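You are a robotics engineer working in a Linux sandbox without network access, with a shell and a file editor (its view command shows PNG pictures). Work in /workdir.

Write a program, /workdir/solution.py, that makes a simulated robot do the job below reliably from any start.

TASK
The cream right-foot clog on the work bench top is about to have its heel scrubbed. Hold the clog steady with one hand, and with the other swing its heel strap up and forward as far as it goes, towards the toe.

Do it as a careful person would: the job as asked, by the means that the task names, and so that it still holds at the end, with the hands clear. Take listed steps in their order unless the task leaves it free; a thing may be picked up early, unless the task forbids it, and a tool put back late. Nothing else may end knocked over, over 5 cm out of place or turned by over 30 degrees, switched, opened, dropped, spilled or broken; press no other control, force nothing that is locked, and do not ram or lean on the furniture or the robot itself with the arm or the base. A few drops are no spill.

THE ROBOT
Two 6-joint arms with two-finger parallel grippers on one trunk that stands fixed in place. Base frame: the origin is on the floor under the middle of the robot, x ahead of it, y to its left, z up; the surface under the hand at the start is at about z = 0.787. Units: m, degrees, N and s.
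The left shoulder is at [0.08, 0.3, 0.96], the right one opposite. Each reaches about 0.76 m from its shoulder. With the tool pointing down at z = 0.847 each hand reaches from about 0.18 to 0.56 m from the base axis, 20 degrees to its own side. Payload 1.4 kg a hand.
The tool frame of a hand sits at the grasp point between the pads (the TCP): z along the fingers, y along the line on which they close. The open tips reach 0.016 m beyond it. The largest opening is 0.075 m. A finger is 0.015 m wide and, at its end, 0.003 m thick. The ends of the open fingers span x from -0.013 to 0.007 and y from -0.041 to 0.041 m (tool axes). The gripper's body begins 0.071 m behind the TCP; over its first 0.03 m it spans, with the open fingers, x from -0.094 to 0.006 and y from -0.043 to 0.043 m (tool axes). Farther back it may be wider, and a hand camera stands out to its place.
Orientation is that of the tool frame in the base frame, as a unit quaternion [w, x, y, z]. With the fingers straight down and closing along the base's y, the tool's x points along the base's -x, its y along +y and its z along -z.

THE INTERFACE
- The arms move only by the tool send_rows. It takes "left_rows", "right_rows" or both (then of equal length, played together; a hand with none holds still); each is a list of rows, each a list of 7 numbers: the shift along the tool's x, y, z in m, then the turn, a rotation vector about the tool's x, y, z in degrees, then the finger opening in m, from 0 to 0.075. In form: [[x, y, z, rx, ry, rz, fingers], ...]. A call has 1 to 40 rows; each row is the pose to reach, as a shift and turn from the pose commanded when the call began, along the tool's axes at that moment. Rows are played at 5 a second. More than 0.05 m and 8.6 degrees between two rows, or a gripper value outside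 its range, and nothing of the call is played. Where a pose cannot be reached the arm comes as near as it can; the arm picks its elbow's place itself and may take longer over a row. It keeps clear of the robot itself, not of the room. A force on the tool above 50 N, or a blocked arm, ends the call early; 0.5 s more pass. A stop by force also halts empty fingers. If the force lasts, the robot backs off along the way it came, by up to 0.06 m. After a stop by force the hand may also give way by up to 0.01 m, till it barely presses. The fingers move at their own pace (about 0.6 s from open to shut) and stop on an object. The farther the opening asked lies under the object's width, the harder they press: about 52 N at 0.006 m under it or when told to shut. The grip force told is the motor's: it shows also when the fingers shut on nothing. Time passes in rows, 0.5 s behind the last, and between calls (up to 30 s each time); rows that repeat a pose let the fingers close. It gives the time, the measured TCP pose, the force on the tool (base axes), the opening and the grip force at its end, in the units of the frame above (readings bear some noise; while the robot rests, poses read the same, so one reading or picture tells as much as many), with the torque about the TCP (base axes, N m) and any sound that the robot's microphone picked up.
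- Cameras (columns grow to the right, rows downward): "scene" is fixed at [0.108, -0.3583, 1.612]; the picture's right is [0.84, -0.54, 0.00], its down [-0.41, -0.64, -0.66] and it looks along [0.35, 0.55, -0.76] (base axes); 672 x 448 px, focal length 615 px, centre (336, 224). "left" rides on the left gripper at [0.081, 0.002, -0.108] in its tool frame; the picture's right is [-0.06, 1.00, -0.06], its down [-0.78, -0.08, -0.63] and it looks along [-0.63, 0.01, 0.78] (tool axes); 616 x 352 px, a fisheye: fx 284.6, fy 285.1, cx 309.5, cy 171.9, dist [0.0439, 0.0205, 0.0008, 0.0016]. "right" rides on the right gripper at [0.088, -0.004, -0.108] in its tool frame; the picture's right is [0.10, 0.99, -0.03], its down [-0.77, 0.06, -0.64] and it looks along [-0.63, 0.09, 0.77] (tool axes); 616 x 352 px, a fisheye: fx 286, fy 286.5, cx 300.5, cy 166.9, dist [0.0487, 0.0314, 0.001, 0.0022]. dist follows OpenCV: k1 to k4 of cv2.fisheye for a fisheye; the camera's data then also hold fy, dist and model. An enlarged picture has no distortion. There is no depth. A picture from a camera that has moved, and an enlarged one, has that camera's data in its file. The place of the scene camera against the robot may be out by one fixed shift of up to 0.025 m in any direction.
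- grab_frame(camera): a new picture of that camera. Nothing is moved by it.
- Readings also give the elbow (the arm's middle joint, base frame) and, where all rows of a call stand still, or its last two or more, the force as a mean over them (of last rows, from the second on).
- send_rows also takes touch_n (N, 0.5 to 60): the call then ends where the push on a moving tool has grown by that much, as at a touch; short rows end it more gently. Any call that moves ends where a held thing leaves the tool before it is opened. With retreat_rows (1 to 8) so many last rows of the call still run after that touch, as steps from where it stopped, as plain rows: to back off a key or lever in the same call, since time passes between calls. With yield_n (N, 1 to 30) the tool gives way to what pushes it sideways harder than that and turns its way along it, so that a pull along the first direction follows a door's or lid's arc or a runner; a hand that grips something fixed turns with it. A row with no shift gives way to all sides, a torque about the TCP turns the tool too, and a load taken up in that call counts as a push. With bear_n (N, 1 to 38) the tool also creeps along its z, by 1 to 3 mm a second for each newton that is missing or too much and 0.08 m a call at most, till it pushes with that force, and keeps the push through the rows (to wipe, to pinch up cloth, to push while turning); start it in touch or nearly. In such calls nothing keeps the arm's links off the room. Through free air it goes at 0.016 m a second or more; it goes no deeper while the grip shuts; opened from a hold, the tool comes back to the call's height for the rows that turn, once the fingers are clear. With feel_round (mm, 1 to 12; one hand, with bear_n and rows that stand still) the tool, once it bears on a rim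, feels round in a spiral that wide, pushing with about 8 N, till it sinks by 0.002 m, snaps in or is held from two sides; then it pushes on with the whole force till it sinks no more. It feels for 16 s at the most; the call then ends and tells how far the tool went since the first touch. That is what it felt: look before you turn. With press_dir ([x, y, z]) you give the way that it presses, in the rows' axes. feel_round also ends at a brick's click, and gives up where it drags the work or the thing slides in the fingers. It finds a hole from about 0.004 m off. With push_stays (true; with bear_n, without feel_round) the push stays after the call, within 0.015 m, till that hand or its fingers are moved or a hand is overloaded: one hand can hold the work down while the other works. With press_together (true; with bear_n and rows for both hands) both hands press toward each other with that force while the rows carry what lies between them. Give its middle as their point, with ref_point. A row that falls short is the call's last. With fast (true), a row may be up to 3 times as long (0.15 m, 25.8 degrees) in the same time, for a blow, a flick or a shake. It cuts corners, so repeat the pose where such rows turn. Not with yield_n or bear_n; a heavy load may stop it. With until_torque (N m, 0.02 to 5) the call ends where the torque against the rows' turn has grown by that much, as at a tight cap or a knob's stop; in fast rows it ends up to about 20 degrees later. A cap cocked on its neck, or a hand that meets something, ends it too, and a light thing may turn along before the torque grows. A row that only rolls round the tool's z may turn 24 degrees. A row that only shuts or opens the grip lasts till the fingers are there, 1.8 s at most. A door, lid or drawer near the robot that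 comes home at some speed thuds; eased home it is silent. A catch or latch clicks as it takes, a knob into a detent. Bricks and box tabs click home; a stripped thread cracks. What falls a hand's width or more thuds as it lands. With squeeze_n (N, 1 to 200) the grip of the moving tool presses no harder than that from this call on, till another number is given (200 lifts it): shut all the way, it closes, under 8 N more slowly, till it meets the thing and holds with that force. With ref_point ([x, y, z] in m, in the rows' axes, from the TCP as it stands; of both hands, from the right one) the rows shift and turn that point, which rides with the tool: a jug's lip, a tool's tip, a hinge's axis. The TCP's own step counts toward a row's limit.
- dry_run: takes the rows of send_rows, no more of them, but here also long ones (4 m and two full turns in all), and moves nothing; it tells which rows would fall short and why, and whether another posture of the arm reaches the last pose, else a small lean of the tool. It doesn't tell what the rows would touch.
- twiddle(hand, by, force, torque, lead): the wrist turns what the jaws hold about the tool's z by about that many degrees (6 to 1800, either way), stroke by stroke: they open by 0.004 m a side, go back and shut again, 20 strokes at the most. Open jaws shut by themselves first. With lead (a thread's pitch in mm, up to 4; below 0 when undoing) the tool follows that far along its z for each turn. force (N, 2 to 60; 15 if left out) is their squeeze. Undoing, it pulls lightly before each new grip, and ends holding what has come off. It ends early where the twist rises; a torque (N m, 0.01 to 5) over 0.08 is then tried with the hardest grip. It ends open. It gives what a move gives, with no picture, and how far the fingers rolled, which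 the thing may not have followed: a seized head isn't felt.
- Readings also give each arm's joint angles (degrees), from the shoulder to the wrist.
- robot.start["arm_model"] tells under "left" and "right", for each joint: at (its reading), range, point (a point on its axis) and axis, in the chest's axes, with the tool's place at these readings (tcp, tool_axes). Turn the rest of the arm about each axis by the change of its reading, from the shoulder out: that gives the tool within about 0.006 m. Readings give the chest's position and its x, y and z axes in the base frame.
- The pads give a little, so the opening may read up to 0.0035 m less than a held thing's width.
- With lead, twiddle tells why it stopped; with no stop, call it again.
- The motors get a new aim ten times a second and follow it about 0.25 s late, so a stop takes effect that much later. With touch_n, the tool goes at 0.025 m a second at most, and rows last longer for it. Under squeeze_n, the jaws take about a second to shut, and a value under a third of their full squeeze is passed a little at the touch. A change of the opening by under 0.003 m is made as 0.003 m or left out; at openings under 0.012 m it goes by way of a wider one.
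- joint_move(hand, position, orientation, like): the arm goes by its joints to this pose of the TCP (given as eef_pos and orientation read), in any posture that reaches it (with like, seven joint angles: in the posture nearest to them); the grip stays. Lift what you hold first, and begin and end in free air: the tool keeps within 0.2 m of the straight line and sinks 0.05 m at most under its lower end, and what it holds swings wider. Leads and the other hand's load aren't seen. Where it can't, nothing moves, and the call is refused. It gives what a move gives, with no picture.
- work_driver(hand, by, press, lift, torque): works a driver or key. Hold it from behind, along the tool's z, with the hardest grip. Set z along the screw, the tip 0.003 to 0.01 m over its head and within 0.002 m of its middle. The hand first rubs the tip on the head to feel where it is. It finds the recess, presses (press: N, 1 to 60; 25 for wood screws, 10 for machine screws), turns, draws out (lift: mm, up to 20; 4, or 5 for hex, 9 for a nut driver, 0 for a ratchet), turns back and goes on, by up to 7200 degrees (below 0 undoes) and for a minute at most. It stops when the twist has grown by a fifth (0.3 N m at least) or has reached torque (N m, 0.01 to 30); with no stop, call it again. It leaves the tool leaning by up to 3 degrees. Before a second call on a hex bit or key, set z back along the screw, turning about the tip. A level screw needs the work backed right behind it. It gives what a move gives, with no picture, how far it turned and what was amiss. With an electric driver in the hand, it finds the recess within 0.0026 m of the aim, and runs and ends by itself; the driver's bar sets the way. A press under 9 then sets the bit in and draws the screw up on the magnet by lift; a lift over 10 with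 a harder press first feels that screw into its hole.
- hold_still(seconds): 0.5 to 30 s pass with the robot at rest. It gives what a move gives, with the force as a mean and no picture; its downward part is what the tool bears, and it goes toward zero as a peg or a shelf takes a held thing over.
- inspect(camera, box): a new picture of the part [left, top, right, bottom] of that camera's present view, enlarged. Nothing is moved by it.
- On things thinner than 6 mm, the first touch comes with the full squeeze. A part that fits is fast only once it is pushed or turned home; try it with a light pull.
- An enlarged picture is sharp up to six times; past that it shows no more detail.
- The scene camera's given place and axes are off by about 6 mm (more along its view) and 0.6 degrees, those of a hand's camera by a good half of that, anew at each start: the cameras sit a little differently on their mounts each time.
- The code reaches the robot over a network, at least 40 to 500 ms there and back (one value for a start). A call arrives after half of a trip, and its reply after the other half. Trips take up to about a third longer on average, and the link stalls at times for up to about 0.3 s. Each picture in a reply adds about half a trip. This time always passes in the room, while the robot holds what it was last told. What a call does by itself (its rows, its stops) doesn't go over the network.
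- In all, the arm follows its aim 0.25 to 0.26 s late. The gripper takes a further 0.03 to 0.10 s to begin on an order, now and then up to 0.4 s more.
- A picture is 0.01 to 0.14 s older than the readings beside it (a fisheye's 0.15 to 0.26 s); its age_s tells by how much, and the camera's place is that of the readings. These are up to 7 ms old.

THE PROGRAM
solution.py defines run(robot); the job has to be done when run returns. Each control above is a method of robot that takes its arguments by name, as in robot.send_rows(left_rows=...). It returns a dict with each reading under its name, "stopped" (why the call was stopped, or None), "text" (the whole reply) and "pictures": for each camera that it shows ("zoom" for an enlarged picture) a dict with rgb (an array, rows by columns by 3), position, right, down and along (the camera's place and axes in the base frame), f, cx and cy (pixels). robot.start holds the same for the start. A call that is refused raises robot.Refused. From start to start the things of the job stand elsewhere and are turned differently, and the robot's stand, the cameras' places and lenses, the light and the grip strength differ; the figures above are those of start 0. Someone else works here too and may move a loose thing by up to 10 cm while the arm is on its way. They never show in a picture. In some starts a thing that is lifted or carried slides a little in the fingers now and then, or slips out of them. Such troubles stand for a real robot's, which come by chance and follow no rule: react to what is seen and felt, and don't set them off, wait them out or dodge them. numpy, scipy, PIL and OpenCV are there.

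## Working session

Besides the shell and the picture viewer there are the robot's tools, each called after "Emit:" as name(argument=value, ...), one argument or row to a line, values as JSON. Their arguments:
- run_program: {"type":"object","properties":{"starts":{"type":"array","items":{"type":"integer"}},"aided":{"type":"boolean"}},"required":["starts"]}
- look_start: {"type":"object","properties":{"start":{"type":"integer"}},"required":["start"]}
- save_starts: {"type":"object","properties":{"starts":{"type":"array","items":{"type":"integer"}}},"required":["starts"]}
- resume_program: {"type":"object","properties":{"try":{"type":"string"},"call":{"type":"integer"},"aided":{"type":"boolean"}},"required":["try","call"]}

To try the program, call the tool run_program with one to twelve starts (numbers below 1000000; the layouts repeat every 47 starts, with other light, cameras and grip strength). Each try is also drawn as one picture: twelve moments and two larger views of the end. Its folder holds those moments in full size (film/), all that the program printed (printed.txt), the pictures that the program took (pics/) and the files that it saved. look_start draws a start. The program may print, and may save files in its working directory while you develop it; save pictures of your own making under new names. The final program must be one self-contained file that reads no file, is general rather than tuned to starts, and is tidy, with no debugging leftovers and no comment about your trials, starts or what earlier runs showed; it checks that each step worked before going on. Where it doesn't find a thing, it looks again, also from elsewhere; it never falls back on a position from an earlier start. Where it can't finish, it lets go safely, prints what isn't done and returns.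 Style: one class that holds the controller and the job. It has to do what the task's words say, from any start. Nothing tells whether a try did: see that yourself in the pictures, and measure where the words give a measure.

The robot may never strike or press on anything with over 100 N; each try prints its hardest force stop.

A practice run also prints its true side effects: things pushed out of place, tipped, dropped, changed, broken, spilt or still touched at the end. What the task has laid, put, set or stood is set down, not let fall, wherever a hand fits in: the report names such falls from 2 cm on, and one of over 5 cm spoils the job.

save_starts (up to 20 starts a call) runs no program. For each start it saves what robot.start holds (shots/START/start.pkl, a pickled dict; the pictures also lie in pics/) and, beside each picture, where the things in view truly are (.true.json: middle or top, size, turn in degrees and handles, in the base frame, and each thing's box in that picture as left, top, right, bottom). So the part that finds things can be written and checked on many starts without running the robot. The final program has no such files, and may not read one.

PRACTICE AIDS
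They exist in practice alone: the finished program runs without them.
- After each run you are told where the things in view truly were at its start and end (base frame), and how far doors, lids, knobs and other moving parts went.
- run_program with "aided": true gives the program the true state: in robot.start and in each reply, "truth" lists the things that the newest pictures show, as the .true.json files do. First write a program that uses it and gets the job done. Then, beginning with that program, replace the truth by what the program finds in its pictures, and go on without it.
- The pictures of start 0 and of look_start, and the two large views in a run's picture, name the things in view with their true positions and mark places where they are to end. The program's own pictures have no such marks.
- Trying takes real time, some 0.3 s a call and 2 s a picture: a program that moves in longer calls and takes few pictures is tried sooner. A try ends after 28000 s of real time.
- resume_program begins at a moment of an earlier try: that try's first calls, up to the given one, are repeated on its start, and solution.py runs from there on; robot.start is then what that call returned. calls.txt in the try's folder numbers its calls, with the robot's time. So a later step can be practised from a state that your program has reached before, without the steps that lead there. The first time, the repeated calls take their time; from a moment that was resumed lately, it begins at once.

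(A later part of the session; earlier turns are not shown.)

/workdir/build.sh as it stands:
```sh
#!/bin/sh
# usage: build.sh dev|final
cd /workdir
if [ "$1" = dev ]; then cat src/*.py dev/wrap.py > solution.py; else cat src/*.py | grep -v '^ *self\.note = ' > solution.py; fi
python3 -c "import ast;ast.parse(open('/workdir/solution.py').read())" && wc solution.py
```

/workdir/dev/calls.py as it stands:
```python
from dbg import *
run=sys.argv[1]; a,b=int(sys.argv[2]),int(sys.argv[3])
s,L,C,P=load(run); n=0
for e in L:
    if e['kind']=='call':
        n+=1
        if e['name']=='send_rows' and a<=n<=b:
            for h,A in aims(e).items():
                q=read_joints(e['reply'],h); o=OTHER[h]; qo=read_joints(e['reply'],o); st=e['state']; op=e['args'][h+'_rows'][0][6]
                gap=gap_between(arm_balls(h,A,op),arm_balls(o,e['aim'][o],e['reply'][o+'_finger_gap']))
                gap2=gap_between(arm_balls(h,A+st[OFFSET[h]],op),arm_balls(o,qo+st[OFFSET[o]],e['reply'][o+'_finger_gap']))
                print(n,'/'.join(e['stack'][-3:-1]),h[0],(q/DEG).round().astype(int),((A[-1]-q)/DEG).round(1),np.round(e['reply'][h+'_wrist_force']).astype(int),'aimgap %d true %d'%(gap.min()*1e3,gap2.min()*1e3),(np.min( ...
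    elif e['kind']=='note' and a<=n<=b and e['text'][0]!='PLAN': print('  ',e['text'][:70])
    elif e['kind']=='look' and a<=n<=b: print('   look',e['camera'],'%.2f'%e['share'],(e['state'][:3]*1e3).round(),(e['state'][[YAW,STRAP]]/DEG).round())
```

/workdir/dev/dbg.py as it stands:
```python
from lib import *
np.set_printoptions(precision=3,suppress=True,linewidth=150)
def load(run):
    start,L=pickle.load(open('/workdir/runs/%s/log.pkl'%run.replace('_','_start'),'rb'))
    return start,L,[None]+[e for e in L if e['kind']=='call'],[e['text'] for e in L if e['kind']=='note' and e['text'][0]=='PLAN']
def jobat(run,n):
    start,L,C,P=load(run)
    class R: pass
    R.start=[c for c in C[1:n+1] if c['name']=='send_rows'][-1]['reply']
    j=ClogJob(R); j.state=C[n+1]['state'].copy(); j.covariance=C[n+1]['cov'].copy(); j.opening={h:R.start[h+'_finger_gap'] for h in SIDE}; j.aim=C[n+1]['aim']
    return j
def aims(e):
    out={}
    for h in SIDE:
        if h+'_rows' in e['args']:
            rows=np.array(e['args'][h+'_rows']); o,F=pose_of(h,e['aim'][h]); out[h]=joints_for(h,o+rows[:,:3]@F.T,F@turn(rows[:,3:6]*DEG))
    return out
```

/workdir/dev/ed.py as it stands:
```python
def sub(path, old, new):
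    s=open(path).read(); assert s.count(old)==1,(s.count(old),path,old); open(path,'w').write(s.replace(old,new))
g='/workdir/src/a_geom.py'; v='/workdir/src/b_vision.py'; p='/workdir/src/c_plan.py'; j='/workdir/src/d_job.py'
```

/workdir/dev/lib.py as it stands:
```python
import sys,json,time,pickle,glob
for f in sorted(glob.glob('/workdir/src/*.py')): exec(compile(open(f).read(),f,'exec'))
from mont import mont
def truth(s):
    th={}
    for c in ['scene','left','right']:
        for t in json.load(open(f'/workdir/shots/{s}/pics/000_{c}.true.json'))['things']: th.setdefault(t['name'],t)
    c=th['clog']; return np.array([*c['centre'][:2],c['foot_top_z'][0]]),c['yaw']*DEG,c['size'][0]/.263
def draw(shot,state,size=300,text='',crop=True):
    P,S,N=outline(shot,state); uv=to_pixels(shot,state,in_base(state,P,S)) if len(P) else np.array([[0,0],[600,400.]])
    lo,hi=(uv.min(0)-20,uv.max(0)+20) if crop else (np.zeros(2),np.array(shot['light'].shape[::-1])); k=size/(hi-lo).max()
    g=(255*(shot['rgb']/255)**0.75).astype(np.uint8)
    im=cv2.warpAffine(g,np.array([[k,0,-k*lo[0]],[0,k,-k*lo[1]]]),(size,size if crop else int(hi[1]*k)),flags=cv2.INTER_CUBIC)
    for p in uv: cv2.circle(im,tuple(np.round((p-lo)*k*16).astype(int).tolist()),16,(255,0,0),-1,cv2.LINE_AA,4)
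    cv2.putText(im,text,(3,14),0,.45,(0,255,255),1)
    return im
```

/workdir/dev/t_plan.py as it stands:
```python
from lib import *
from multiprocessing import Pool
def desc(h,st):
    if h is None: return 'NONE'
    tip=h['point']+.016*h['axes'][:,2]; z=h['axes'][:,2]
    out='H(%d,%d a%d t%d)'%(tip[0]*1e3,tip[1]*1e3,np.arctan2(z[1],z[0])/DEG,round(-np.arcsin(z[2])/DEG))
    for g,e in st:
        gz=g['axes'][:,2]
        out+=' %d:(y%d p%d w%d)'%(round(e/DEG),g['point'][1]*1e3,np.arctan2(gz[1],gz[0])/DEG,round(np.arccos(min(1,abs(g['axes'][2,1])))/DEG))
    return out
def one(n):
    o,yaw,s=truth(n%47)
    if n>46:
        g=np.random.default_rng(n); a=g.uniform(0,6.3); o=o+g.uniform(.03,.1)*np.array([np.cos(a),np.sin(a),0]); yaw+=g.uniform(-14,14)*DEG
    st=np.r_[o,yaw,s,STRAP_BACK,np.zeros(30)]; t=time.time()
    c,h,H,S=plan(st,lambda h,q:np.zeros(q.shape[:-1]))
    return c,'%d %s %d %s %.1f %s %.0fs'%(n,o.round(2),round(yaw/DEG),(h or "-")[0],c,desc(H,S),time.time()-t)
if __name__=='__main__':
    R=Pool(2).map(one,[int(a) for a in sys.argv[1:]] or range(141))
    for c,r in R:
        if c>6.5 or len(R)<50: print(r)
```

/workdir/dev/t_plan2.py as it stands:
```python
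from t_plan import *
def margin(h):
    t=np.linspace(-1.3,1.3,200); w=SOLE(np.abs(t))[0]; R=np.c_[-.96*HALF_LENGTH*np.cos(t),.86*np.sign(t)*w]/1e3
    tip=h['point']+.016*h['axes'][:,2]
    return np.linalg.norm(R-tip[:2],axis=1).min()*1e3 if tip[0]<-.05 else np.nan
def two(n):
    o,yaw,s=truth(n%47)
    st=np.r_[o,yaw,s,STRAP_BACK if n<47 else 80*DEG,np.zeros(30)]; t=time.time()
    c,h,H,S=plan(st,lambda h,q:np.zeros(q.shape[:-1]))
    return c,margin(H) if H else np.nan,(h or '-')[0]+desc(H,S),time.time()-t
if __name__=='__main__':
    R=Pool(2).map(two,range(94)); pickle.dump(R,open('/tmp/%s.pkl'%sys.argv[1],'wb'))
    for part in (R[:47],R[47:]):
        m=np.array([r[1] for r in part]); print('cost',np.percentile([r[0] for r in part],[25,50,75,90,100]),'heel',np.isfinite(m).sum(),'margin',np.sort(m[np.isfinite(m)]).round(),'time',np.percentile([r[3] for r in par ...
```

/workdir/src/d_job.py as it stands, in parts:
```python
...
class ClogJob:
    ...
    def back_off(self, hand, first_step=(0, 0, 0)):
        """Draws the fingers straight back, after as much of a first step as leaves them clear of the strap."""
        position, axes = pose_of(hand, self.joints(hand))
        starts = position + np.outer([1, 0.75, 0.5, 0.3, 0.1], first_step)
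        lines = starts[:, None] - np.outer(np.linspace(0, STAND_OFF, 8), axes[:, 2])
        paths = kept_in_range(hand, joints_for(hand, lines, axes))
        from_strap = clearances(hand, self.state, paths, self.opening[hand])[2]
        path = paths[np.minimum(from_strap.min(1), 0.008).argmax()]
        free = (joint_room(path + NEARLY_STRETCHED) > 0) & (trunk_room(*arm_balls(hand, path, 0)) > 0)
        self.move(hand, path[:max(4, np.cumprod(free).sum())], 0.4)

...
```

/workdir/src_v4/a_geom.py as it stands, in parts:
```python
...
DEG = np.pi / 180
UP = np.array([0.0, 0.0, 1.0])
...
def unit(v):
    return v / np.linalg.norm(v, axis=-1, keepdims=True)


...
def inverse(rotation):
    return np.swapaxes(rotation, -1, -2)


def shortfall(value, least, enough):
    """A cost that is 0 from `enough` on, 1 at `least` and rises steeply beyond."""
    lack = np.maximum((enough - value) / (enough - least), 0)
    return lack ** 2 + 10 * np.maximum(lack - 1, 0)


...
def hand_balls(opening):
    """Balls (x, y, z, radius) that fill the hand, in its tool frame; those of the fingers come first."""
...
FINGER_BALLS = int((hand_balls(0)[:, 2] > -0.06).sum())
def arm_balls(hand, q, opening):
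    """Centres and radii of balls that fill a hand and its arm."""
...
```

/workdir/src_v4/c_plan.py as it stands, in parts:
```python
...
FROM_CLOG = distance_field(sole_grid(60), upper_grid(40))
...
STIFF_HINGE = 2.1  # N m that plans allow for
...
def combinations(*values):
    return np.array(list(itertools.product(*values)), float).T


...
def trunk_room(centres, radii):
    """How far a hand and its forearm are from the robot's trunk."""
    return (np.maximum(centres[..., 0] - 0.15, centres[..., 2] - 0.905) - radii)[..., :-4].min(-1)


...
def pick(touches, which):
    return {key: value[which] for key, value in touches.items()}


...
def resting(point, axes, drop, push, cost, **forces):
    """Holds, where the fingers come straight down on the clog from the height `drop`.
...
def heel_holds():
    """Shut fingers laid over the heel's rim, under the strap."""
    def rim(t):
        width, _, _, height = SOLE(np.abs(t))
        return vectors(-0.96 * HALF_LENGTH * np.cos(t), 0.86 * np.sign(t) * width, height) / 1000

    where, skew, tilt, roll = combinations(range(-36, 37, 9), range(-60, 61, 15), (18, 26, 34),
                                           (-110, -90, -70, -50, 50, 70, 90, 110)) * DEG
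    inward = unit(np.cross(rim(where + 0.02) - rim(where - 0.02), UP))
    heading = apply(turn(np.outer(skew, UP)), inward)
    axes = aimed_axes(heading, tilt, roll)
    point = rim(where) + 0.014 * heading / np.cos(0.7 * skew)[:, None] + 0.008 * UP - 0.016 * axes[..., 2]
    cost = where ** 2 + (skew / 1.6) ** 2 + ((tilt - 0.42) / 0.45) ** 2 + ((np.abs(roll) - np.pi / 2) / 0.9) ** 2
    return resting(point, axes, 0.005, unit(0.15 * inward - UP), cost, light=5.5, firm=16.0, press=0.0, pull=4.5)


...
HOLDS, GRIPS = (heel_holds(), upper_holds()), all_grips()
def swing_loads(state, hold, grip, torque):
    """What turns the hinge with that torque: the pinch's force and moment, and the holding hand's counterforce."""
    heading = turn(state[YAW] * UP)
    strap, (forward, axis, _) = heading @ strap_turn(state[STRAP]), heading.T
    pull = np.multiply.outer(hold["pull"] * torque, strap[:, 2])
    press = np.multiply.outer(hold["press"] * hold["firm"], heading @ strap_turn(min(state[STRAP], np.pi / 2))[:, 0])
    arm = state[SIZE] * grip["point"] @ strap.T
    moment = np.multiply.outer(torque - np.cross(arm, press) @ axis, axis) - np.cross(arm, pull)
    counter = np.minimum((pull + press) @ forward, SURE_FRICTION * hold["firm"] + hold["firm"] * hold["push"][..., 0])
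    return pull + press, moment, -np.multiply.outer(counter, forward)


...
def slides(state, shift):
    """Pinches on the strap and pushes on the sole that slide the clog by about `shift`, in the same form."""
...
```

```bash
cd /workdir/dev && export OMP_NUM_THREADS=1 OPENBLAS_NUM_THREADS=1 && python3 - <<'E'
from ed import *
sub(p,'''    """Shut fingers laid over the heel's rim, under the strap."""''','''    """Shut fingers laid over the heel's rim, under the strap, so far in that they stay on it if the clog slides."""''')
sub(p,'''    where, skew, tilt, roll = combinations(range(-36, 37, 9), range(-60, 61, 15), (18, 26, 34),
                                           (-110, -90, -70, -50, 50, 70, 90, 110)) * DEG
''','''    overlap, *angles = combinations((0.014, 0.023), range(-45, 46, 9), range(-60, 61, 15), (18, 26, 34),
                                    (-110, -90, -70, -50, 50, 70, 90, 110))
    where, skew, tilt, roll = np.radians(angles)
''')
sub(p,'''    point = rim(where) + 0.014 * heading / np.cos(0.7 * skew)[:, None] + 0.008 * UP - 0.016 * axes[..., 2]
    cost = where ** 2 + (skew / 1.6) ** 2 + ((tilt - 0.42) / 0.45) ** 2 + ((np.abs(roll) - np.pi / 2) / 0.9) ** 2
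    return resting(point, axes, 0.005, unit(0.15 * inward - UP), cost, light=5.5, firm=16.0, press=0.0, pull=4.5)
''','''    tip = rim(where) + heading * (overlap / np.cos(0.7 * skew))[:, None]
    inside = np.linalg.norm((tip[:, None] - rim(np.linspace(-1.2, 1.2, 100)))[..., :2], axis=-1).min(1)
    cost = (where ** 2 + (skew / 1.6) ** 2 + ((tilt - 0.42) / 0.45) ** 2 + ((np.abs(roll) - np.pi / 2) / 0.9) ** 2
            + shortfall(inside, 0.013, 0.022))
    holds = resting(tip + 0.008 * UP - 0.016 * axes[..., 2], axes, 0.005, unit(0.15 * inward - UP), cost,
                    light=5.5, firm=16.0, press=0.0, pull=4.5)
    return pick(holds, inside > 0.012)
''')
E
python3 - <<'E'
from lib import *
h=HOLDS[0]; print(len(h['cost']))
f=hand_balls(0)[:FINGER_BALLS]; c=h['point'][:,None]+f[:,:3]@inverse(h['axes']); g=FROM_CLOG(c)-f[:,3]
print(np.percentile(g.min(1)*1e3,[0,5,50,95,100]))
tip=h['point']+.016*h['axes'][:,:,2]; print(np.percentile(tip[:,2]*1e3,[0,5,50,95,100])); print(np.unique(f[g.argmin(1),2],return_counts=True))
E
time python3 t_plan2.py deep; python3 - <<'E'
import pickle
A,B=[pickle.load(open('/tmp/%s.pkl'%n,'rb')) for n in ('base','deep')]
for n,(a,b) in enumerate(zip(A,B)):
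    if b[1]<16 or b[0]-a[0]>.6: print(n,'%.1f %.1f m%.0f'%(a[0],b[0],b[1]),a[2][:24],'|',b[2])
E
```

```text
2640
[-5.85106780e+00 -1.90819582e-14  1.71295664e-05  1.14086879e-01
  1.15615763e+00]
[40.46697009 43.55056614 49.67061101 54.94724657 88.14652807]
(array([-0.054, -0.04 , -0.027, -0.016, -0.007,  0.001,  0.008]), array([  27,   12,   17,   59, 1156, 1027,  342]))
cost [ 3.03900372  4.00199076  5.01640714  6.97486359 10.47862211] heel 7 margin [13. 13. 14. 14. 14. 14. 14.] time [ 4.94737816 11.23096275]
cost [1.07133559 1.53073827 3.02532906 3.7324564  6.70546672] heel 42 margin [13. 19. 19. 19. 19. 19. 19. 19. 20. 20. 21. 21. 22. 23. 23. 23. 23. 23.
 23. 23. 23. 23. 23. 23. 23. 23. 23. 23. 23. 23. 23. 23. 23. 23. 23. 23.
 23. 23. 23. 23. 23. 23.] time [1.08123899 1.62842584]
1 9.5 10.5 m13 lH(-113,0 a35 t18) 64:(y | lH(-113,0 a35 t18) 64:(y-43 p82 w30) 135:(y-29 p64 w10)
6 3.0 3.9 m14 lH(-113,0 a-35 t26) 135: | lH(-112,0 a0 t26) 135:(y-35 p89 w0)
7 3.4 4.3 mnan rH(-117,6 a65 t18) 78:(y | lH(4,0 a-100 t20) 51:(y-41 p63 w0) 80:(y-41 p62 w20)
8 7.1 8.0 mnan lH(4,0 a-160 t35) 80:(y3 | lH(4,0 a-160 t35) 80:(y35 p-64 w10)
19 4.8 5.5 mnan rH(4,0 a140 t50) 80:(y-4 | rH(4,0 a140 t50) 80:(y-41 p73 w0)
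20 2.5 3.3 m14 rH(-111,-4 a20 t18) 135: | rH(-111,-4 a20 t18) 135:(y28 p-69 w0)
21 7.0 7.8 m14 rH(-113,0 a35 t26) 93:(y | rH(-111,-4 a20 t18) 93:(y35 p-64 w0) 135:(y27 p-93 w30)
27 3.3 4.3 m14 lH(-112,-3 a-15 t18) 135 | lH(-111,4 a-20 t18) 135:(y-29 p74 w0)
28 2.5 3.4 m14 rH(-113,0 a35 t18) 135:( | rH(-111,-4 a20 t18) 135:(y28 p-69 w10)
42 3.3 4.2 m13 rH(-113,0 a35 t18) 78:(y | rH(-113,0 a35 t18) 78:(y35 p-64 w0) 135:(y27 p-89 w10)
48 6.1 6.7 m23 lH(-113,0 a35 t18) 135:( | lH(-102,-1 a40 t18) 135:(y-29 p64 w10)
55 3.4 4.4 m13 rH(-112,4 a-55 t26) 135: | rH(-112,4 a-55 t26) 135:(y27 p-79 w10)
66 2.9 3.5 mnan lH(-115,-2 a70 t18) 135: | rH(44,0 a180 t20) 135:(y-35 p90 w10)
real	2m33.252s
user	4m56.240s
sys	0m2.539s
```

```bash
cd /workdir/dev && export OMP_NUM_THREADS=1 OPENBLAS_NUM_THREADS=1 && python3 - <<'E'
from ed import *
sub(p,"range(-45, 46, 9), range(-60","range(-36, 37, 9), range(-60")
sub(p,"+ shortfall(inside, 0.013, 0.022))","+ 0.5 * shortfall(inside, 0.013, 0.022))")
sub(p,'np.multiply.outer(hold["pull"] * torque, strap[:, 2])','np.multiply.outer(hold["pull"] * min(torque, STIFF_HINGE), strap[:, 2])')
E
python3 calls.py 039_2024 75 84 | cut -c1-170; python3 calls.py 039_2038 80 88| cut -c1-170; cat ../runs/039_start2024/printed.txt ../runs/039_start2038/printed.txt;  python3 t_plan2.py deep
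```

```text
75 guarded/attempt l [-62  66  88 -40  35 -53] [ 2.4  1.4  2.7  4.1  3.8 -3.4] [  0 -12   1] aimgap 158 true 133 [32 -3 44]
75 guarded/attempt r [-23  72  89  12  63   1] [ -1.3   3.1   0.1  -5.6 -14.9  -3.5] [-1  3 16] aimgap 153 true 146 [-24  33  65]
   want 110 now 110 torque 2.5 holder 5
76 guarded/attempt l [-61  67  94 -54  33 -56] [ 2.2  2.5  2.9  4.5  4.  -3.1] [  2 -11   2] aimgap 168 true 143 [12 -4 55]
76 guarded/attempt r [-23  72  89  12  63   1] [ -1.3   3.1   0.1  -5.7 -15.   -3.5] [-2  3 15] aimgap 164 true 151 [-24  33  73]
   want 119 now 119 torque 2.5 holder 5
77 release_strap/guarded l [-62  67  94 -55  33 -55] [ 0.1  0.2  0.1  0.5  0.1 -0.6] [0 1 2] aimgap 151 true 109 [19 -5 -3]
77 release_strap/guarded r [-23  72  89  13  64   2] [ 0.2  1.4  0.6 -0.5 -4.1 -0.7] [-1  1  5] aimgap 135 true 119 [-17  -2  64]
78 attempt/release_strap l [-61  67  94 -54  34 -55] [ 0.   0.2  0.1 -0.7 -0.9 -1. ] [-2  1  2] aimgap 121 true 109 [28  0  1]
79 release_strap/back_off l [-65  61 108 -59  37 -56] [-1.2 -2.7  3.3 -1.4  1.2 -0.8] [ 2 -3 -2] aimgap 125 true 111 [7 4 0]
   SETBACK out of reach, approached as far as the arm can: row 6 (row 6: 
80 release_clog/guarded l [-65  61 108 -59  37 -56] [-0.1  0.1  0.   0.1  0.   0. ] [ 2 -2 -3] aimgap 149 true 146 [ 8 28 30]
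80 release_clog/guarded r [-23  72  90  13  64   2] [ 0.2  0.1 -0.1  0.2 -0.3 -0.2] [ 1 -2 -1] aimgap 144 true 146 [28 -3 61]
81 release_clog/back_off r [-32  69  84  39  63 -18] [-0.3 -0.7 -0.6  0.6 -0.6 -0.5] [ 0  0 -2] aimgap 142 true 141 [21  8 60]
82 survey/travel l [-57  19 109  16   8  20] [-0.1  0.6 -1.4  1.  -0.2  0.9] [ 0  1 -2] aimgap 184 true 178 [29 48 34]
   look left 0.99 [ 444. -197.  623.] [103. 116.]
84 survey/travel r [-32  26 107  57  45  28] [-0.  -0.3  0.5 -0.3 -0.3  0.2] [ 2 -2  0] aimgap 215 true 215 [44 69 63]
80 guarded/attempt l [-15  88  53  14 -61 -26] [-0.5  5.1  2.7  1.8 11.8  2.8] [ 2  0 14] aimgap 149 true 146 [-48  35  64]
80 guarded/attempt r [ 33  56 142 -82 -34  64] [-0.4  1.6  0.8 -0.1  0.4  4.8] [3 3 8] aimgap 150 true 136 [49  2 -1]
   want 142 now 139 torque 0.3 holder 4
81 release_strap/guarded l [-15  88  53  13 -62 -26] [-0.2  1.4  0.9  1.4  4.3  0.7] [-2  0  4] aimgap 151 true 142 [-36  -2  64]
81 release_strap/guarded r [ 33  56 142 -82 -34  64] [-0.2 -0.1 -0.   0.   0.1  0.2] [ 0 -1  4] aimgap 150 true 132 [49  3 -3]
82 attempt/release_strap r [ 33  56 142 -82 -34  64] [-0.1 -0.1 -0.   0.   0.1  0.3] [-1  0  1] aimgap 148 true 124 [49  1  5]
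83 release_strap/back_off r [ 39  51 151 -84 -39  67] [ 2.8 -2.   2.9 -1.2 -2.8  2. ] [ 1 -1 -3] aimgap 150 true 130 [ 5 10 10]
   SETBACK out of reach, approached as far as the arm can: row 5 (row 5: 
84 release_clog/guarded l [-15  88  52  14 -62 -26] [-0.1 -0.1  0.4 -0.8  0.5 -0.3] [-10   2   5] aimgap 156 true 151 [19 -3 72]
84 release_clog/guarded r [ 39  51 151 -84 -39  67] [-0.4  0.2 -0.   0.1  0.7 -0.2] [ 0 -2 -4] aimgap 170 true 150 [18 34 22]
85 release_clog/back_off l [ -8  82  54  30 -64 -11] [-0.  -1.1 -0.1  0.2 -0.4  0.1] [10  0 -6] aimgap 150 true 147 [47  8 71]
86 survey/travel r [ 48  31 101  47 -40 -25] [-0.3  1.8 -0.8  0.5 -0.3 -1. ] [-4 -3  0] aimgap 130 true 130 [24 40 24]
   look right 0.97 [478. -93. 633.] [252. 135.]
88 survey/travel l [-24  52  52  64 -17  38] [ 0.3  1.2 -0.4  0.8  0.4  0.5] [ 6 -2  2] aimgap 54 true 56 [29 68 58]
Setback: out of reach, approached as far as the arm can: row 6 (row 6: the arm would meet the robot's body; short by 0.012 m and 0.0 degrees)
The heel strap is right forward.
Setback: out of reach, approached as far as the arm can: row 5 (row 5: the arm would meet the robot's body; short by 0.016 m and 0.0 degrees)
The heel strap is right forward.
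cost [3.01375796 3.86318994 4.98524401 6.94993308 9.99595025] heel 10 margin [13. 13. 13. 13. 13. 13. 13. 14. 14. 14.] time [ 4.81720829 10.77417803]
cost [1.04177888 1.53073827 3.12774194 3.76846196 6.56511632] heel 41 margin [13. 13. 13. 15. 15. 19. 19. 19. 19. 19. 19. 19. 19. 19. 21. 23. 23. 23.
 23. 23. 23. 23. 23. 23. 23. 23. 23. 23. 23. 23. 23. 23. 23. 23. 23. 23.
 23. 23. 23. 23. 23.] time [0.99803424 1.37251449]
```

```bash
cd /workdir/dev && python3 - <<'E'
from ed import *
sub(j,"(trunk_room(*arm_balls(hand, path, 0)) > 0)","(trunk_room(*arm_balls(hand, path, 0)) > 0.02)")
E
cd /workdir && ./build.sh dev && awk 'length>120' src/*.py | grep -v self.note
```

```text
 1313  8445 68402 solution.py
```

Emit:
run_program(
  starts=[2012,102,2007,2013,2026,2033,2024,2041,2042,2043,2044,2045],
  aided=true,
)

```text
start 2012: the simulator could not run this start; take another

start 102: the simulator could not run this start; take another

start 2007: the simulator could not run this start; take another

start 2013: the simulator could not run this start; take another

start 2026: the simulator could not run this start; take another

start 2033: the simulator could not run this start; take another

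start 2024: the simulator could not run this start; take another

start 2041: the simulator could not run this start; take another

start 2042: the simulator could not run this start; take another

start 2043: the simulator could not run this start; take another

start 2044: the simulator could not run this start; take another

start 2045: the simulator could not run this start; take another
```

```bash
cd /workdir && ls -d runs/04* 2>/dev/null; ls -la runs/040_start2012 2>/dev/null; df -h /workdir /tmp | cat; du -sh runs; free -m; export OMP_NUM_THREADS=1; time python3 -c "import solution; print('imports', len(solution.HOLDS[0]['cost']))"
```

```text
Filesystem      Size  Used Avail Use% Mounted on
/dev/vda        252G  8.8G   73G  11% /
/dev/vda        252G  8.8G   73G  11% /
5.8G	runs
               total        used        free      shared  buff/cache   available
Mem:            3983         311        3487          13         422        3672
Swap:              0           0           0
imports 2016
real	0m1.022s
user	0m0.797s
sys	0m0.210s
```

Emit:
run_program(
  starts=[2046],
  aided=true,
)

```text
start 2046: the program ran to its end; ended at 191 s after 105 calls; force stops 0; side effects: none; picture: runs/041_start2046/film.png
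truly, at the start (base frame, m): clog middle [0.462, -0.017, 0.711], turned -47.0 degrees; right heel strap middle [0.41, 0.036, 0.737], turned to 22.0 degrees (shut 8.0, open 135.0); polish drawer middle [0.56, -0.214, 0.566], slid to 0.0 (shut 0.0, open 0.321)
truly, at the end (base frame, m): clog middle [0.487, -0.072, 0.711], turned -49.0 degrees; right heel strap middle [0.497, -0.086, 0.755], turned to 135.0 degrees (shut 8.0, open 135.0)
truly, parts that move: right heel strap turns from 8 (shut) to 135 (open) degrees: 22 at the start, 22 to 135 on the way, 135 at the end; polish drawer slides from 0 (shut) to 321 (open) mm: 0 at the start, 0 to 0 on the way, 0 at the end; brush drawer slides from 0 (shut) to 321 (open) mm: 0 at the start, 0 to 0 on the way, 0 at the end
Setback: the clog isn't seen where it was
The heel strap is right forward.
```

Emit:
run_program(
  starts=[2012,102,2007,2013,2026,2033,2024,2041,2042,2043,2044,2045],
  aided=true,
)

```text
start 2012: the program ran to its end; ended at 198 s after 112 calls; force stops 0; side effects: none; picture: runs/042_start2012/film.png
truly, at the start (base frame, m): clog middle [0.55, -0.067, 0.706], turned -150.0 degrees; right heel strap middle [0.615, -0.027, 0.732], turned to 22.0 degrees (shut 8.0, open 135.0)
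truly, at the end (base frame, m): clog middle [0.541, -0.068, 0.706], turned -157.0 degrees; right heel strap middle [0.524, -0.073, 0.751], turned to 135.0 degrees (shut 8.0, open 135.0)
truly, parts that move: right heel strap turns from 8 (shut) to 135 (open) degrees: 22 at the start, 22 to 135 on the way, 135 at the end; brush drawer slides from 0 (shut) to 331 (open) mm: 60.3 at the start, 60.3 to 60.3 on the way, 60.3 at the end
The heel strap is right forward.

start 102: the program ran to its end; ended at 366 s after 252 calls; force stops 9, the hardest at 115 N; side effects: none; picture: runs/042_start102/film.png
truly, at the start (base frame, m): clog middle [0.665, 0.152, 0.693], turned 99.0 degrees; right heel strap middle [0.678, 0.08, 0.718], turned to 22.0 degrees (shut 8.0, open 135.0)
truly, at the end (base frame, m): clog middle [0.668, 0.16, 0.693], turned 106.0 degrees; right heel strap middle [0.665, 0.176, 0.737], turned to 135.0 degrees (shut 8.0, open 135.0)
truly, parts that move: right heel strap turns from 8 (shut) to 135 (open) degrees: 22 at the start, 22 to 135 on the way, 135 at the end; polish drawer slides from 0 (shut) to 313 (open) mm: 0 at the start, 0 to 0 on the way, 0 at the end; brush drawer slides from 0 (shut) to 313 (open) mm: 0 at the start, 0 to 0 on the way, 0 at the end; flip lid turns from 0 (shut) to 175 (open) degrees: 172 at the start, 172 to 172 on the way, 172 at the end
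Setback: the clog isn't held steady
Setback: stopped in row 3 (right hand): the force on the tool passed its limit at 108 N (the readings are from after the stop); the commanded pose is now the measured one
Setback: the clog isn't seen where it was
Setback: stopped in row 3 (right hand): the force on the tool passed its limit at 76 N (the readings are from after the stop); the commanded pose is now the measured one
Setback: stopped in row 2 (right hand): the force on the tool passed its limit at 105 N (the readings are from after the stop); the commanded pose is now the measured one
Setback: stopped in row 2 (right hand): the force on the tool passed its limit at 107 N (the readings are from after the stop); the commanded pose is now the measured one
Setback: stopped in row 3 (right hand): the force on the tool passed its limit at 104 N (the readings are from after the stop); the commanded pose is now the measured one
Setback: stopped in row 3 (right hand): the force on the tool passed its limit at 101 N (the readings are from after the stop); the commanded pose is now the measured one
Setback: stopped in row 3 (right hand): the force on the tool passed its limit at 94 N (the readings are from after the stop); the commanded pose is now the measured one
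Setback: stopped in row 2 (right hand): the force on the tool passed its limit at 106 N (the readings are from after the stop); the commanded pose is now the measured one
Setback: stopped in row 3 (right hand): the force on the tool passed its limit at 115 N (the readings are from after the stop); the commanded pose is now the measured one
Setback: out of reach, approached as far as the arm can: row 3 (row 3: the arm is stretched; short by 0.011 m and 2.0 degrees)
Setback: the left hand doesn't get to its place
The heel strap is right forward.

start 2007: the program ran to its end; ended at 295 s after 184 calls; force stops 0; side effects: none; picture: runs/042_start2007/film.png
truly, at the start (base frame, m): clog middle [0.509, -0.135, 0.746], turned 0.0 degrees; right heel strap middle [0.426, -0.137, 0.775], turned to 22.0 degrees (shut 8.0, open 135.0); polish drawer middle [0.518, -0.24, 0.589], slid to 0.0 (shut 0.0, open 0.358)
truly, at the end (base frame, m): clog middle [0.492, -0.107, 0.746], turned -6.0 degrees; right heel strap middle [0.51, -0.111, 0.796], turned to 135.0 degrees (shut 8.0, open 135.0)
truly, parts that move: right heel strap turns from 8 (shut) to 135 (open) degrees: 22 at the start, 22 to 135 on the way, 135 at the end; polish drawer slides from 0 (shut) to 358 (open) mm: 0 at the start, 0 to 0 on the way, 0 at the end; brush drawer slides from 0 (shut) to 358 (open) mm: 66.7 at the start, 66.7 to 66.7 on the way, 66.7 at the end
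Setback: out of reach, approached as far as the arm can: row 1 (row 1: the arm is stretched; short by 0.0 m and 9.0 degrees)
Setback: out of reach, approached as far as the arm can: row 4 (row 4: joint 3 at its end (1 is at the shoulder); short by 0.03 m and 7.0 degrees)
Setback: the clog isn't seen where it was
The heel strap is right forward.

start 2013: the program ran to its end; ended at 295 s after 197 calls; force stops 0; side effects: none; picture: runs/042_start2013/film.png
truly, at the start (base frame, m): clog middle [0.545, -0.131, 0.744], turned 166.0 degrees; right heel strap middle [0.617, -0.147, 0.769], turned to 22.0 degrees (shut 8.0, open 135.0)
truly, at the end (base frame, m): clog middle [0.534, -0.153, 0.744], turned 159.0 degrees; right heel strap middle [0.519, -0.146, 0.787], turned to 135.0 degrees (shut 8.0, open 135.0)
truly, parts that move: right heel strap turns from 8 (shut) to 135 (open) degrees: 22 at the start, 22 to 135 on the way, 135 at the end; polish drawer slides from 0 (shut) to 316 (open) mm: 0 at the start, 0 to 0 on the way, 0 at the end; brush drawer slides from 0 (shut) to 316 (open) mm: 44.4 at the start, 44.4 to 44.4 on the way, 44.4 at the end
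Setback: the clog isn't seen where it was
Setback: the clog isn't held steady
The heel strap is right forward.

start 2026: the program ran to its end; ended at 172 s after 93 calls; force stops 0; side effects: none; picture: runs/042_start2026/film.png
truly, at the start (base frame, m): clog middle [0.44, 0.062, 0.775], turned -68.0 degrees; right heel strap middle [0.408, 0.138, 0.803], turned to 22.0 degrees (shut 8.0, open 135.0); brush drawer middle [0.499, 0.321, 0.615], slid to 0.0347 (shut 0.0, open 0.354)
truly, at the end (base frame, m): clog middle [0.449, 0.064, 0.775], turned -72.0 degrees; right heel strap middle [0.453, 0.046, 0.824], turned to 135.0 degrees (shut 8.0, open 135.0)
truly, parts that move: right heel strap turns from 8 (shut) to 135 (open) degrees: 22 at the start, 22 to 135 on the way, 135 at the end; brush drawer slides from 0 (shut) to 354 (open) mm: 34.7 at the start, 34.7 to 34.7 on the way, 34.7 at the end; polish drawer slides from 0 (shut) to 354 (open) mm: 0 at the start, 0 to 0 on the way, 0 at the end
The heel strap is right forward.

start 2033: the program ran to its end; ended at 233 s after 104 calls; force stops 0; side effects: none; picture: runs/042_start2033/film.png
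truly, at the start (base frame, m): clog middle [0.461, 0.111, 0.808], turned 138.0 degrees; right heel strap middle [0.523, 0.058, 0.836], turned to 22.0 degrees (shut 8.0, open 135.0)
truly, at the end (base frame, m): clog middle [0.471, 0.036, 0.808], turned 146.0 degrees; right heel strap middle [0.457, 0.048, 0.856], turned to 135.0 degrees (shut 8.0, open 135.0)
truly, parts that move: right heel strap turns from 8 (shut) to 135 (open) degrees: 22 at the start, 21.6 to 135 on the way, 135 at the end; polish drawer slides from 0 (shut) to 350 (open) mm: 0 at the start, 0 to 0 on the way, 0 at the end; brush drawer slides from 0 (shut) to 350 (open) mm: 0 at the start, 0 to 0 on the way, 0 at the end
Setback: the clog isn't seen where it was
The heel strap is right forward.

start 2024: the program ran to its end; ended at 169 s after 109 calls; force stops 0; side effects: none; picture: runs/042_start2024/film.png
truly, at the start (base frame, m): clog middle [0.456, -0.203, 0.67], turned 100.0 degrees; right heel strap middle [0.471, -0.275, 0.695], turned to 22.0 degrees (shut 8.0, open 135.0)
truly, at the end (base frame, m): clog middle [0.455, -0.201, 0.67], turned 103.0 degrees; right heel strap middle [0.453, -0.185, 0.714], turned to 135.0 degrees (shut 8.0, open 135.0)
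truly, parts that move: right heel strap turns from 8 (shut) to 135 (open) degrees: 22 at the start, 22 to 135 on the way, 135 at the end; polish drawer slides from 0 (shut) to 314 (open) mm: 0 at the start, 0 to 0 on the way, 0 at the end; brush drawer slides from 0 (shut) to 314 (open) mm: 0 at the start, 0 to 0 on the way, 0 at the end
The heel strap is right forward.

start 2041: the program ran to its end; ended at 165 s after 92 calls; force stops 0; side effects: none; picture: runs/042_start2041/film.png
truly, at the start (base frame, m): clog middle [0.557, 0.084, 0.842], turned 66.0 degrees; right heel strap middle [0.526, 0.006, 0.87], turned to 22.0 degrees (shut 8.0, open 135.0); polish drawer middle [0.532, -0.236, 0.671], slid to 0.0 (shut 0.0, open 0.358)
truly, at the end (base frame, m): clog middle [0.559, 0.083, 0.842], turned 65.0 degrees; right heel strap middle [0.569, 0.1, 0.891], turned to 135.0 degrees (shut 8.0, open 135.0)
truly, parts that move: right heel strap turns from 8 (shut) to 135 (open) degrees: 22 at the start, 21.2 to 135 on the way, 135 at the end; polish drawer slides from 0 (shut) to 358 (open) mm: 0 at the start, 0 to 0 on the way, 0 at the end
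The heel strap is right forward.

start 2042: the program ran to its end; ended at 183 s after 103 calls; force stops 0; side effects: none; picture: runs/042_start2042/film.png
truly, at the start (base frame, m): clog middle [0.711, 0.011, 0.7], turned 30.0 degrees; right heel strap middle [0.645, -0.029, 0.727], turned to 22.0 degrees (shut 8.0, open 135.0)
truly, at the end (base frame, m): clog middle [0.715, 0.01, 0.7], turned 29.0 degrees; right heel strap middle [0.731, 0.017, 0.746], turned to 135.0 degrees (shut 8.0, open 135.0)
truly, parts that move: right heel strap turns from 8 (shut) to 135 (open) degrees: 22 at the start, 22 to 135 on the way, 135 at the end; brush drawer slides from 0 (shut) to 330 (open) mm: 0 at the start, 0 to 0 on the way, 0 at the end; flip lid turns from 0 (shut) to 175 (open) degrees: 172 at the start, 172 to 172 on the way, 172 at the end
Setback: the clog isn't seen where it was
The heel strap is right forward.

start 2043: the program ran to its end; ended at 170 s after 107 calls; force stops 0; side effects: none; picture: runs/042_start2043/film.png
truly, at the start (base frame, m): clog middle [0.553, -0.113, 0.743], turned 110.0 degrees; right heel strap middle [0.583, -0.19, 0.771], turned to 22.0 degrees (shut 8.0, open 135.0)
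truly, at the end (base frame, m): clog middle [0.607, -0.057, 0.743], turned 101.0 degrees; right heel strap middle [0.605, -0.038, 0.792], turned to 135.0 degrees (shut 8.0, open 135.0)
truly, parts that move: right heel strap turns from 8 (shut) to 135 (open) degrees: 22 at the start, 21.9 to 135 on the way, 135 at the end; polish drawer slides from 0 (shut) to 353 (open) mm: 0 at the start, 0 to 0 on the way, 0 at the end; brush drawer slides from 0 (shut) to 353 (open) mm: 0 at the start, 0 to 0 on the way, 0 at the end
Setback: the clog isn't seen where it was
The heel strap is right forward.

start 2044: the program ran to its end; ended at 182 s after 93 calls; force stops 0; side effects: none; picture: runs/042_start2044/film.png
truly, at the start (base frame, m): clog middle [0.451, -0.106, 0.874], turned 17.0 degrees; right heel strap middle [0.372, -0.133, 0.902], turned to 22.0 degrees (shut 8.0, open 135.0)
truly, at the end (base frame, m): clog middle [0.45, -0.106, 0.874], turned 17.0 degrees; right heel strap middle [0.469, -0.103, 0.923], turned to 135.0 degrees (shut 8.0, open 135.0)
truly, parts that move: right heel strap turns from 8 (shut) to 135 (open) degrees: 22 at the start, 22 to 135 on the way, 135 at the end; polish drawer slides from 0 (shut) to 357 (open) mm: 0 at the start, 0 to 0 on the way, 0 at the end; brush drawer slides from 0 (shut) to 357 (open) mm: 51.6 at the start, 51.6 to 51.6 on the way, 51.6 at the end
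The heel strap is right forward.

start 2045: the program ran to its end; ended at 149 s after 93 calls; force stops 0; side effects: none; picture: runs/042_start2045/film.png
truly, at the start (base frame, m): clog middle [0.415, -0.068, 0.831], turned 33.0 degrees; right heel strap middle [0.346, -0.115, 0.86], turned to 22.0 degrees (shut 8.0, open 135.0); brush drawer middle [0.53, 0.253, 0.661], slid to 0.0529 (shut 0.0, open 0.358)
truly, at the end (base frame, m): clog middle [0.412, -0.062, 0.831], turned 35.0 degrees; right heel strap middle [0.428, -0.052, 0.881], turned to 135.0 degrees (shut 8.0, open 135.0)
truly, parts that move: right heel strap turns from 8 (shut) to 135 (open) degrees: 22 at the start, 21.1 to 135 on the way, 135 at the end; brush drawer slides from 0 (shut) to 358 (open) mm: 52.9 at the start, 52.9 to 52.9 on the way, 52.9 at the end; polish drawer slides from 0 (shut) to 358 (open) mm: 0 at the start, 0 to 0 on the way, 0 at the end
The heel strap is right forward.
```

```bash
cd /workdir && export OMP_NUM_THREADS=1 OPENBLAS_NUM_THREADS=1 && LIM=2600 python3 dev/sum.py runs/042_start102; LIM=700 python3 dev/sum.py runs/042_start20{12,07,13,26,33,24}; cd dev; python3 slide.py 042
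```

```text
102: l 7.7 H(4,0 a-160 t35) 80:(y34 p-74 w0) [s77 tilt2 mv3 yw3 tq1.9 F15 g19-22] r 7.2 H(-109,7 a-40 t18) 135:(y28 p-69 w10) [s117 tilt12 mv50 yw36 tq1.9 F12 g18-20] <84 clog isn't held steady> (86 set_fingers MOVED 14 0) (88 BADLOOK left 0.46) <90 stopped in row 3 (right hand): force on tool passed its limi> (92 BADLOOK left 0.33) <92 clog isn't seen where it was> <97 stopped in row 3 (right hand): force on tool passed its limi> <101 stopped in row 2 (right hand): force on tool passed its limi> <105 stopped in row 2 (right hand): force on tool passed its limi> <109 stopped in row 3 (right hand): force on tool passed its limi> <113 stopped in row 3 (right hand): force on tool passed its limi> <117 stopped in row 3 (right hand): force on tool passed its limi> <121 stopped in row 2 (right hand): force on tool passed its limi> <125 stopped in row 3 (right hand): force on tool passed its limi> <129 out of reach, approached as far as arm can: row 3 (row 3: ar> <134 PUSH -15 [9. 8.] l x97 c2.6> (146 glide MOVED 13 -16) <153 PUSH -15 [11.  5.] l x97 c5.3> (163 glide MOVED 9 -22) - 50.0 NONE <170 DRAG 0 [-50. -40.] l x-94 c0.0> <181 left hand doesn't get to its place> - 50.0 NONE <190 DRAG 0 [-50. -39.] l x-87 c0.4> (202 glide MOVED 54 2) [s117 tilt0 mv0 yw0 tq0.0 F2 g20-20] r 3.0 H(-100,14 a-84 t26) 135:(y22 p-34 w10) [s135 tilt2 mv2 yw2 tq1.8 F12 g20-21] <250 off [8, 40]> <252 off [8, 40]> | fit0.72 T2.5 est133 true135 n252 366s
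2012: r 5.7 H(4,0 a180 t50) 80:(y-40 p83 w0) [s79 tilt0 mv2 yw2 tq2.2 F13 g20-23] l 3.9 H(-106,-3 a99 t18) 106:(y-41 p61 w30) 135:(y-32 p13 w10) [s107 tilt2 mv6 yw3 tq1.9 F21 g17-19] [s135 tilt2 mv4 yw5 tq1.9 F13 g20-22] (101 set_fingers MOVED 4 0) (104 ease MOVED 4 2) <110 off [9]> <112 off [9]> | fit0.67 T2.5 est133 true135 n112 198s
2007: r 2.4 H(4,0 a59 t65) 80:(y38 p-77 w10) [s79 tilt0 mv1 yw1 tq1.9 F11 g20-23] r 1.0 H(-103,0 a-20 t26) 135:(y27 p-79 w10) [s135 tilt0 mv1 yw1 tq2.2 F14 g22-24] (81 set_fingers MOVED 4 0) <81 out of reach, approached as far as arm can: row 1 (row 1: ar> (84 travel MOVED 77 -39) (85 travel MOVED 55 -18) <85 out of reach, approached as far as arm can: row 4 (row 4: jo> (87 BADLOOK left 0.26) <87 clog isn't seen where it was> <93 PUSH 15 [-7. -6.] l x-115 c1.8> (104 glide MOVED 7 9) <111 PUSH 15 [10. 11.] r x88 c1.2> (122 glide MOVED 18 15) <129 PUSH 15 [-4. -8.] l x-112 c0.2> (140 glide MOVED 8 10) <147 PUSH 15 [-3. -9.] l x-107 c1.8> (158 glide MOVED 9 11) <165 PUSH 10 [1. 9.] r x88 c0.4>  | fit0.58 T2.5 est135 true135 n184 294s
2013: l 8.2 H(4,0 a160 t50) 36:(y37 p-97 w10) 80:(y38 p-77 w20) (9 travel MOVED 97 18) (10 BADLOOK right 0.10) <10 clog isn't seen where it was> (11 BADLOOK search scene 0.43) <17 PUSH -14 [ 1. 12.] r x93 c2.5> (29 glide MOVED 17 -15) l 13.1 H(4,0 a119 t35) 80:(y38 p-77 w30) (58 set_fingers MOVED 5 0) [s22 tilt0 mv17 yw2 tq0.0 F7 g16-18] <60 clog isn't held steady> l 11.7 H(4,0 a160 t50) 80:(y38 p-77 w30) (82 glide MOVED 4 0) [s80 tilt2 mv1 yw1 tq1.7 F13 g16-19] r 3.9 H(-106,3 a-99 t26) 107:(y-41 p73 w20) 135:(y-29 p74 w0) [s115 tilt1 mv1 yw1 tq1.6 F14 g19-20] [s135 tilt0 mv6 yw5 tq1.6 F12 g20-20] <174 off [66, 32]> <174 DRAG 0 [24. 40.] l x-103 c0.4> (186 glide MOVED 42 -1) [s135 tilt0 mv0  | fit0.66 T2.5 est136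 true135 n197 295s
2026: r 3.0 H(4,0 a100 t65) 80:(y32 p-14 w10) [s83 tilt0 mv3 yw3 tq1.9 F11 g21-22] l 0.8 H(-103,0 a0 t26) 135:(y-31 p44 w10) [s135 tilt2 mv3 yw4 tq1.7 F12 g22-23] (82 set_fingers MOVED 6 3) <91 off [9]> <93 off [9]> | fit0.64 T2.1 est134 true135 n93 171s
2033: l 3.1 H(4,0 a180 t50) 80:(y38 p-67 w0) (11 glide MOVED 58 9) (12 shoot MOVED 13 2) (12 BADLOOK left 0.10) <12 clog isn't seen where it was> l 4.2 H(4,0 a180 t50) 80:(y38 p-77 w0) [s81 tilt0 mv0 yw1 tq0.5 F10 g21-21] l 2.7 H(44,0 a180 t20) 135:(y29 p-49 w10) [s135 tilt2 mv1 yw1 tq0.4 F15 g22-22] <102 off [75, 5]> <104 off [75, 5]> | fit0.75 T0.3 est134 true135 n104 233s
2024: l 7.3 H(4,0 a160 t35) 80:(y36 p-44 w0) [s86 tilt2 mv3 yw3 tq1.7 F8 g19-19] r 3.3 H(-103,0 a-20 t26) 110:(y35 p-53 w20) 135:(y29 p-59 w10) [s116 tilt1 mv1 yw1 tq1.5 F12 g19-20] [s135 tilt0 mv2 yw3 tq1.5 F12 g19-21] <107 off [3]> <109 off [3]> | fit0.86 T2.5 est134 true135 n109 168s
heel 12 [  2.186   3.777   8.008  17.57  119.519]
  042_102 50 tq 2.5 firm 13 tilt 18 head -41 [ -22. -117.   12.] [ 6. 17. -2.] [  1.  -1. -11.] [  2   3   3   4   4   3   3   3   3 -22]
  042_2012 49 tq 2.5 firm 16 tilt 18 head 99 [ 9. 16. -1.] [  0.  -6. -10.] [  5.  -1. -13.] [-1  1  1  2  5  5  7  8  8  8  8  9]
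  042_2024 50 tq 2.5 firm 16 tilt 26 head -20 [ 1. -8.  0.] [ -4.   0. -14.] [10.  2. -8.] [0 0 0 0 0 0 0 0 0 0 1]
  042_2026 50 tq 2.5 firm 16 tilt 26 head 0 [3. 8. 2.] [ -4.  -2. -12.] [ 9. -2. -7.] [0 0 0 0 0 1 1 1 3]
upper 13 [ 1.     1.177  2.287  3.334 17.461]
  042_2013 36 tq 1.0 firm 22 tilt 35 head 120 [17. -6.  0.] [ -1.   0. -16.] [6. 1. 0.] [ 0 17]
```

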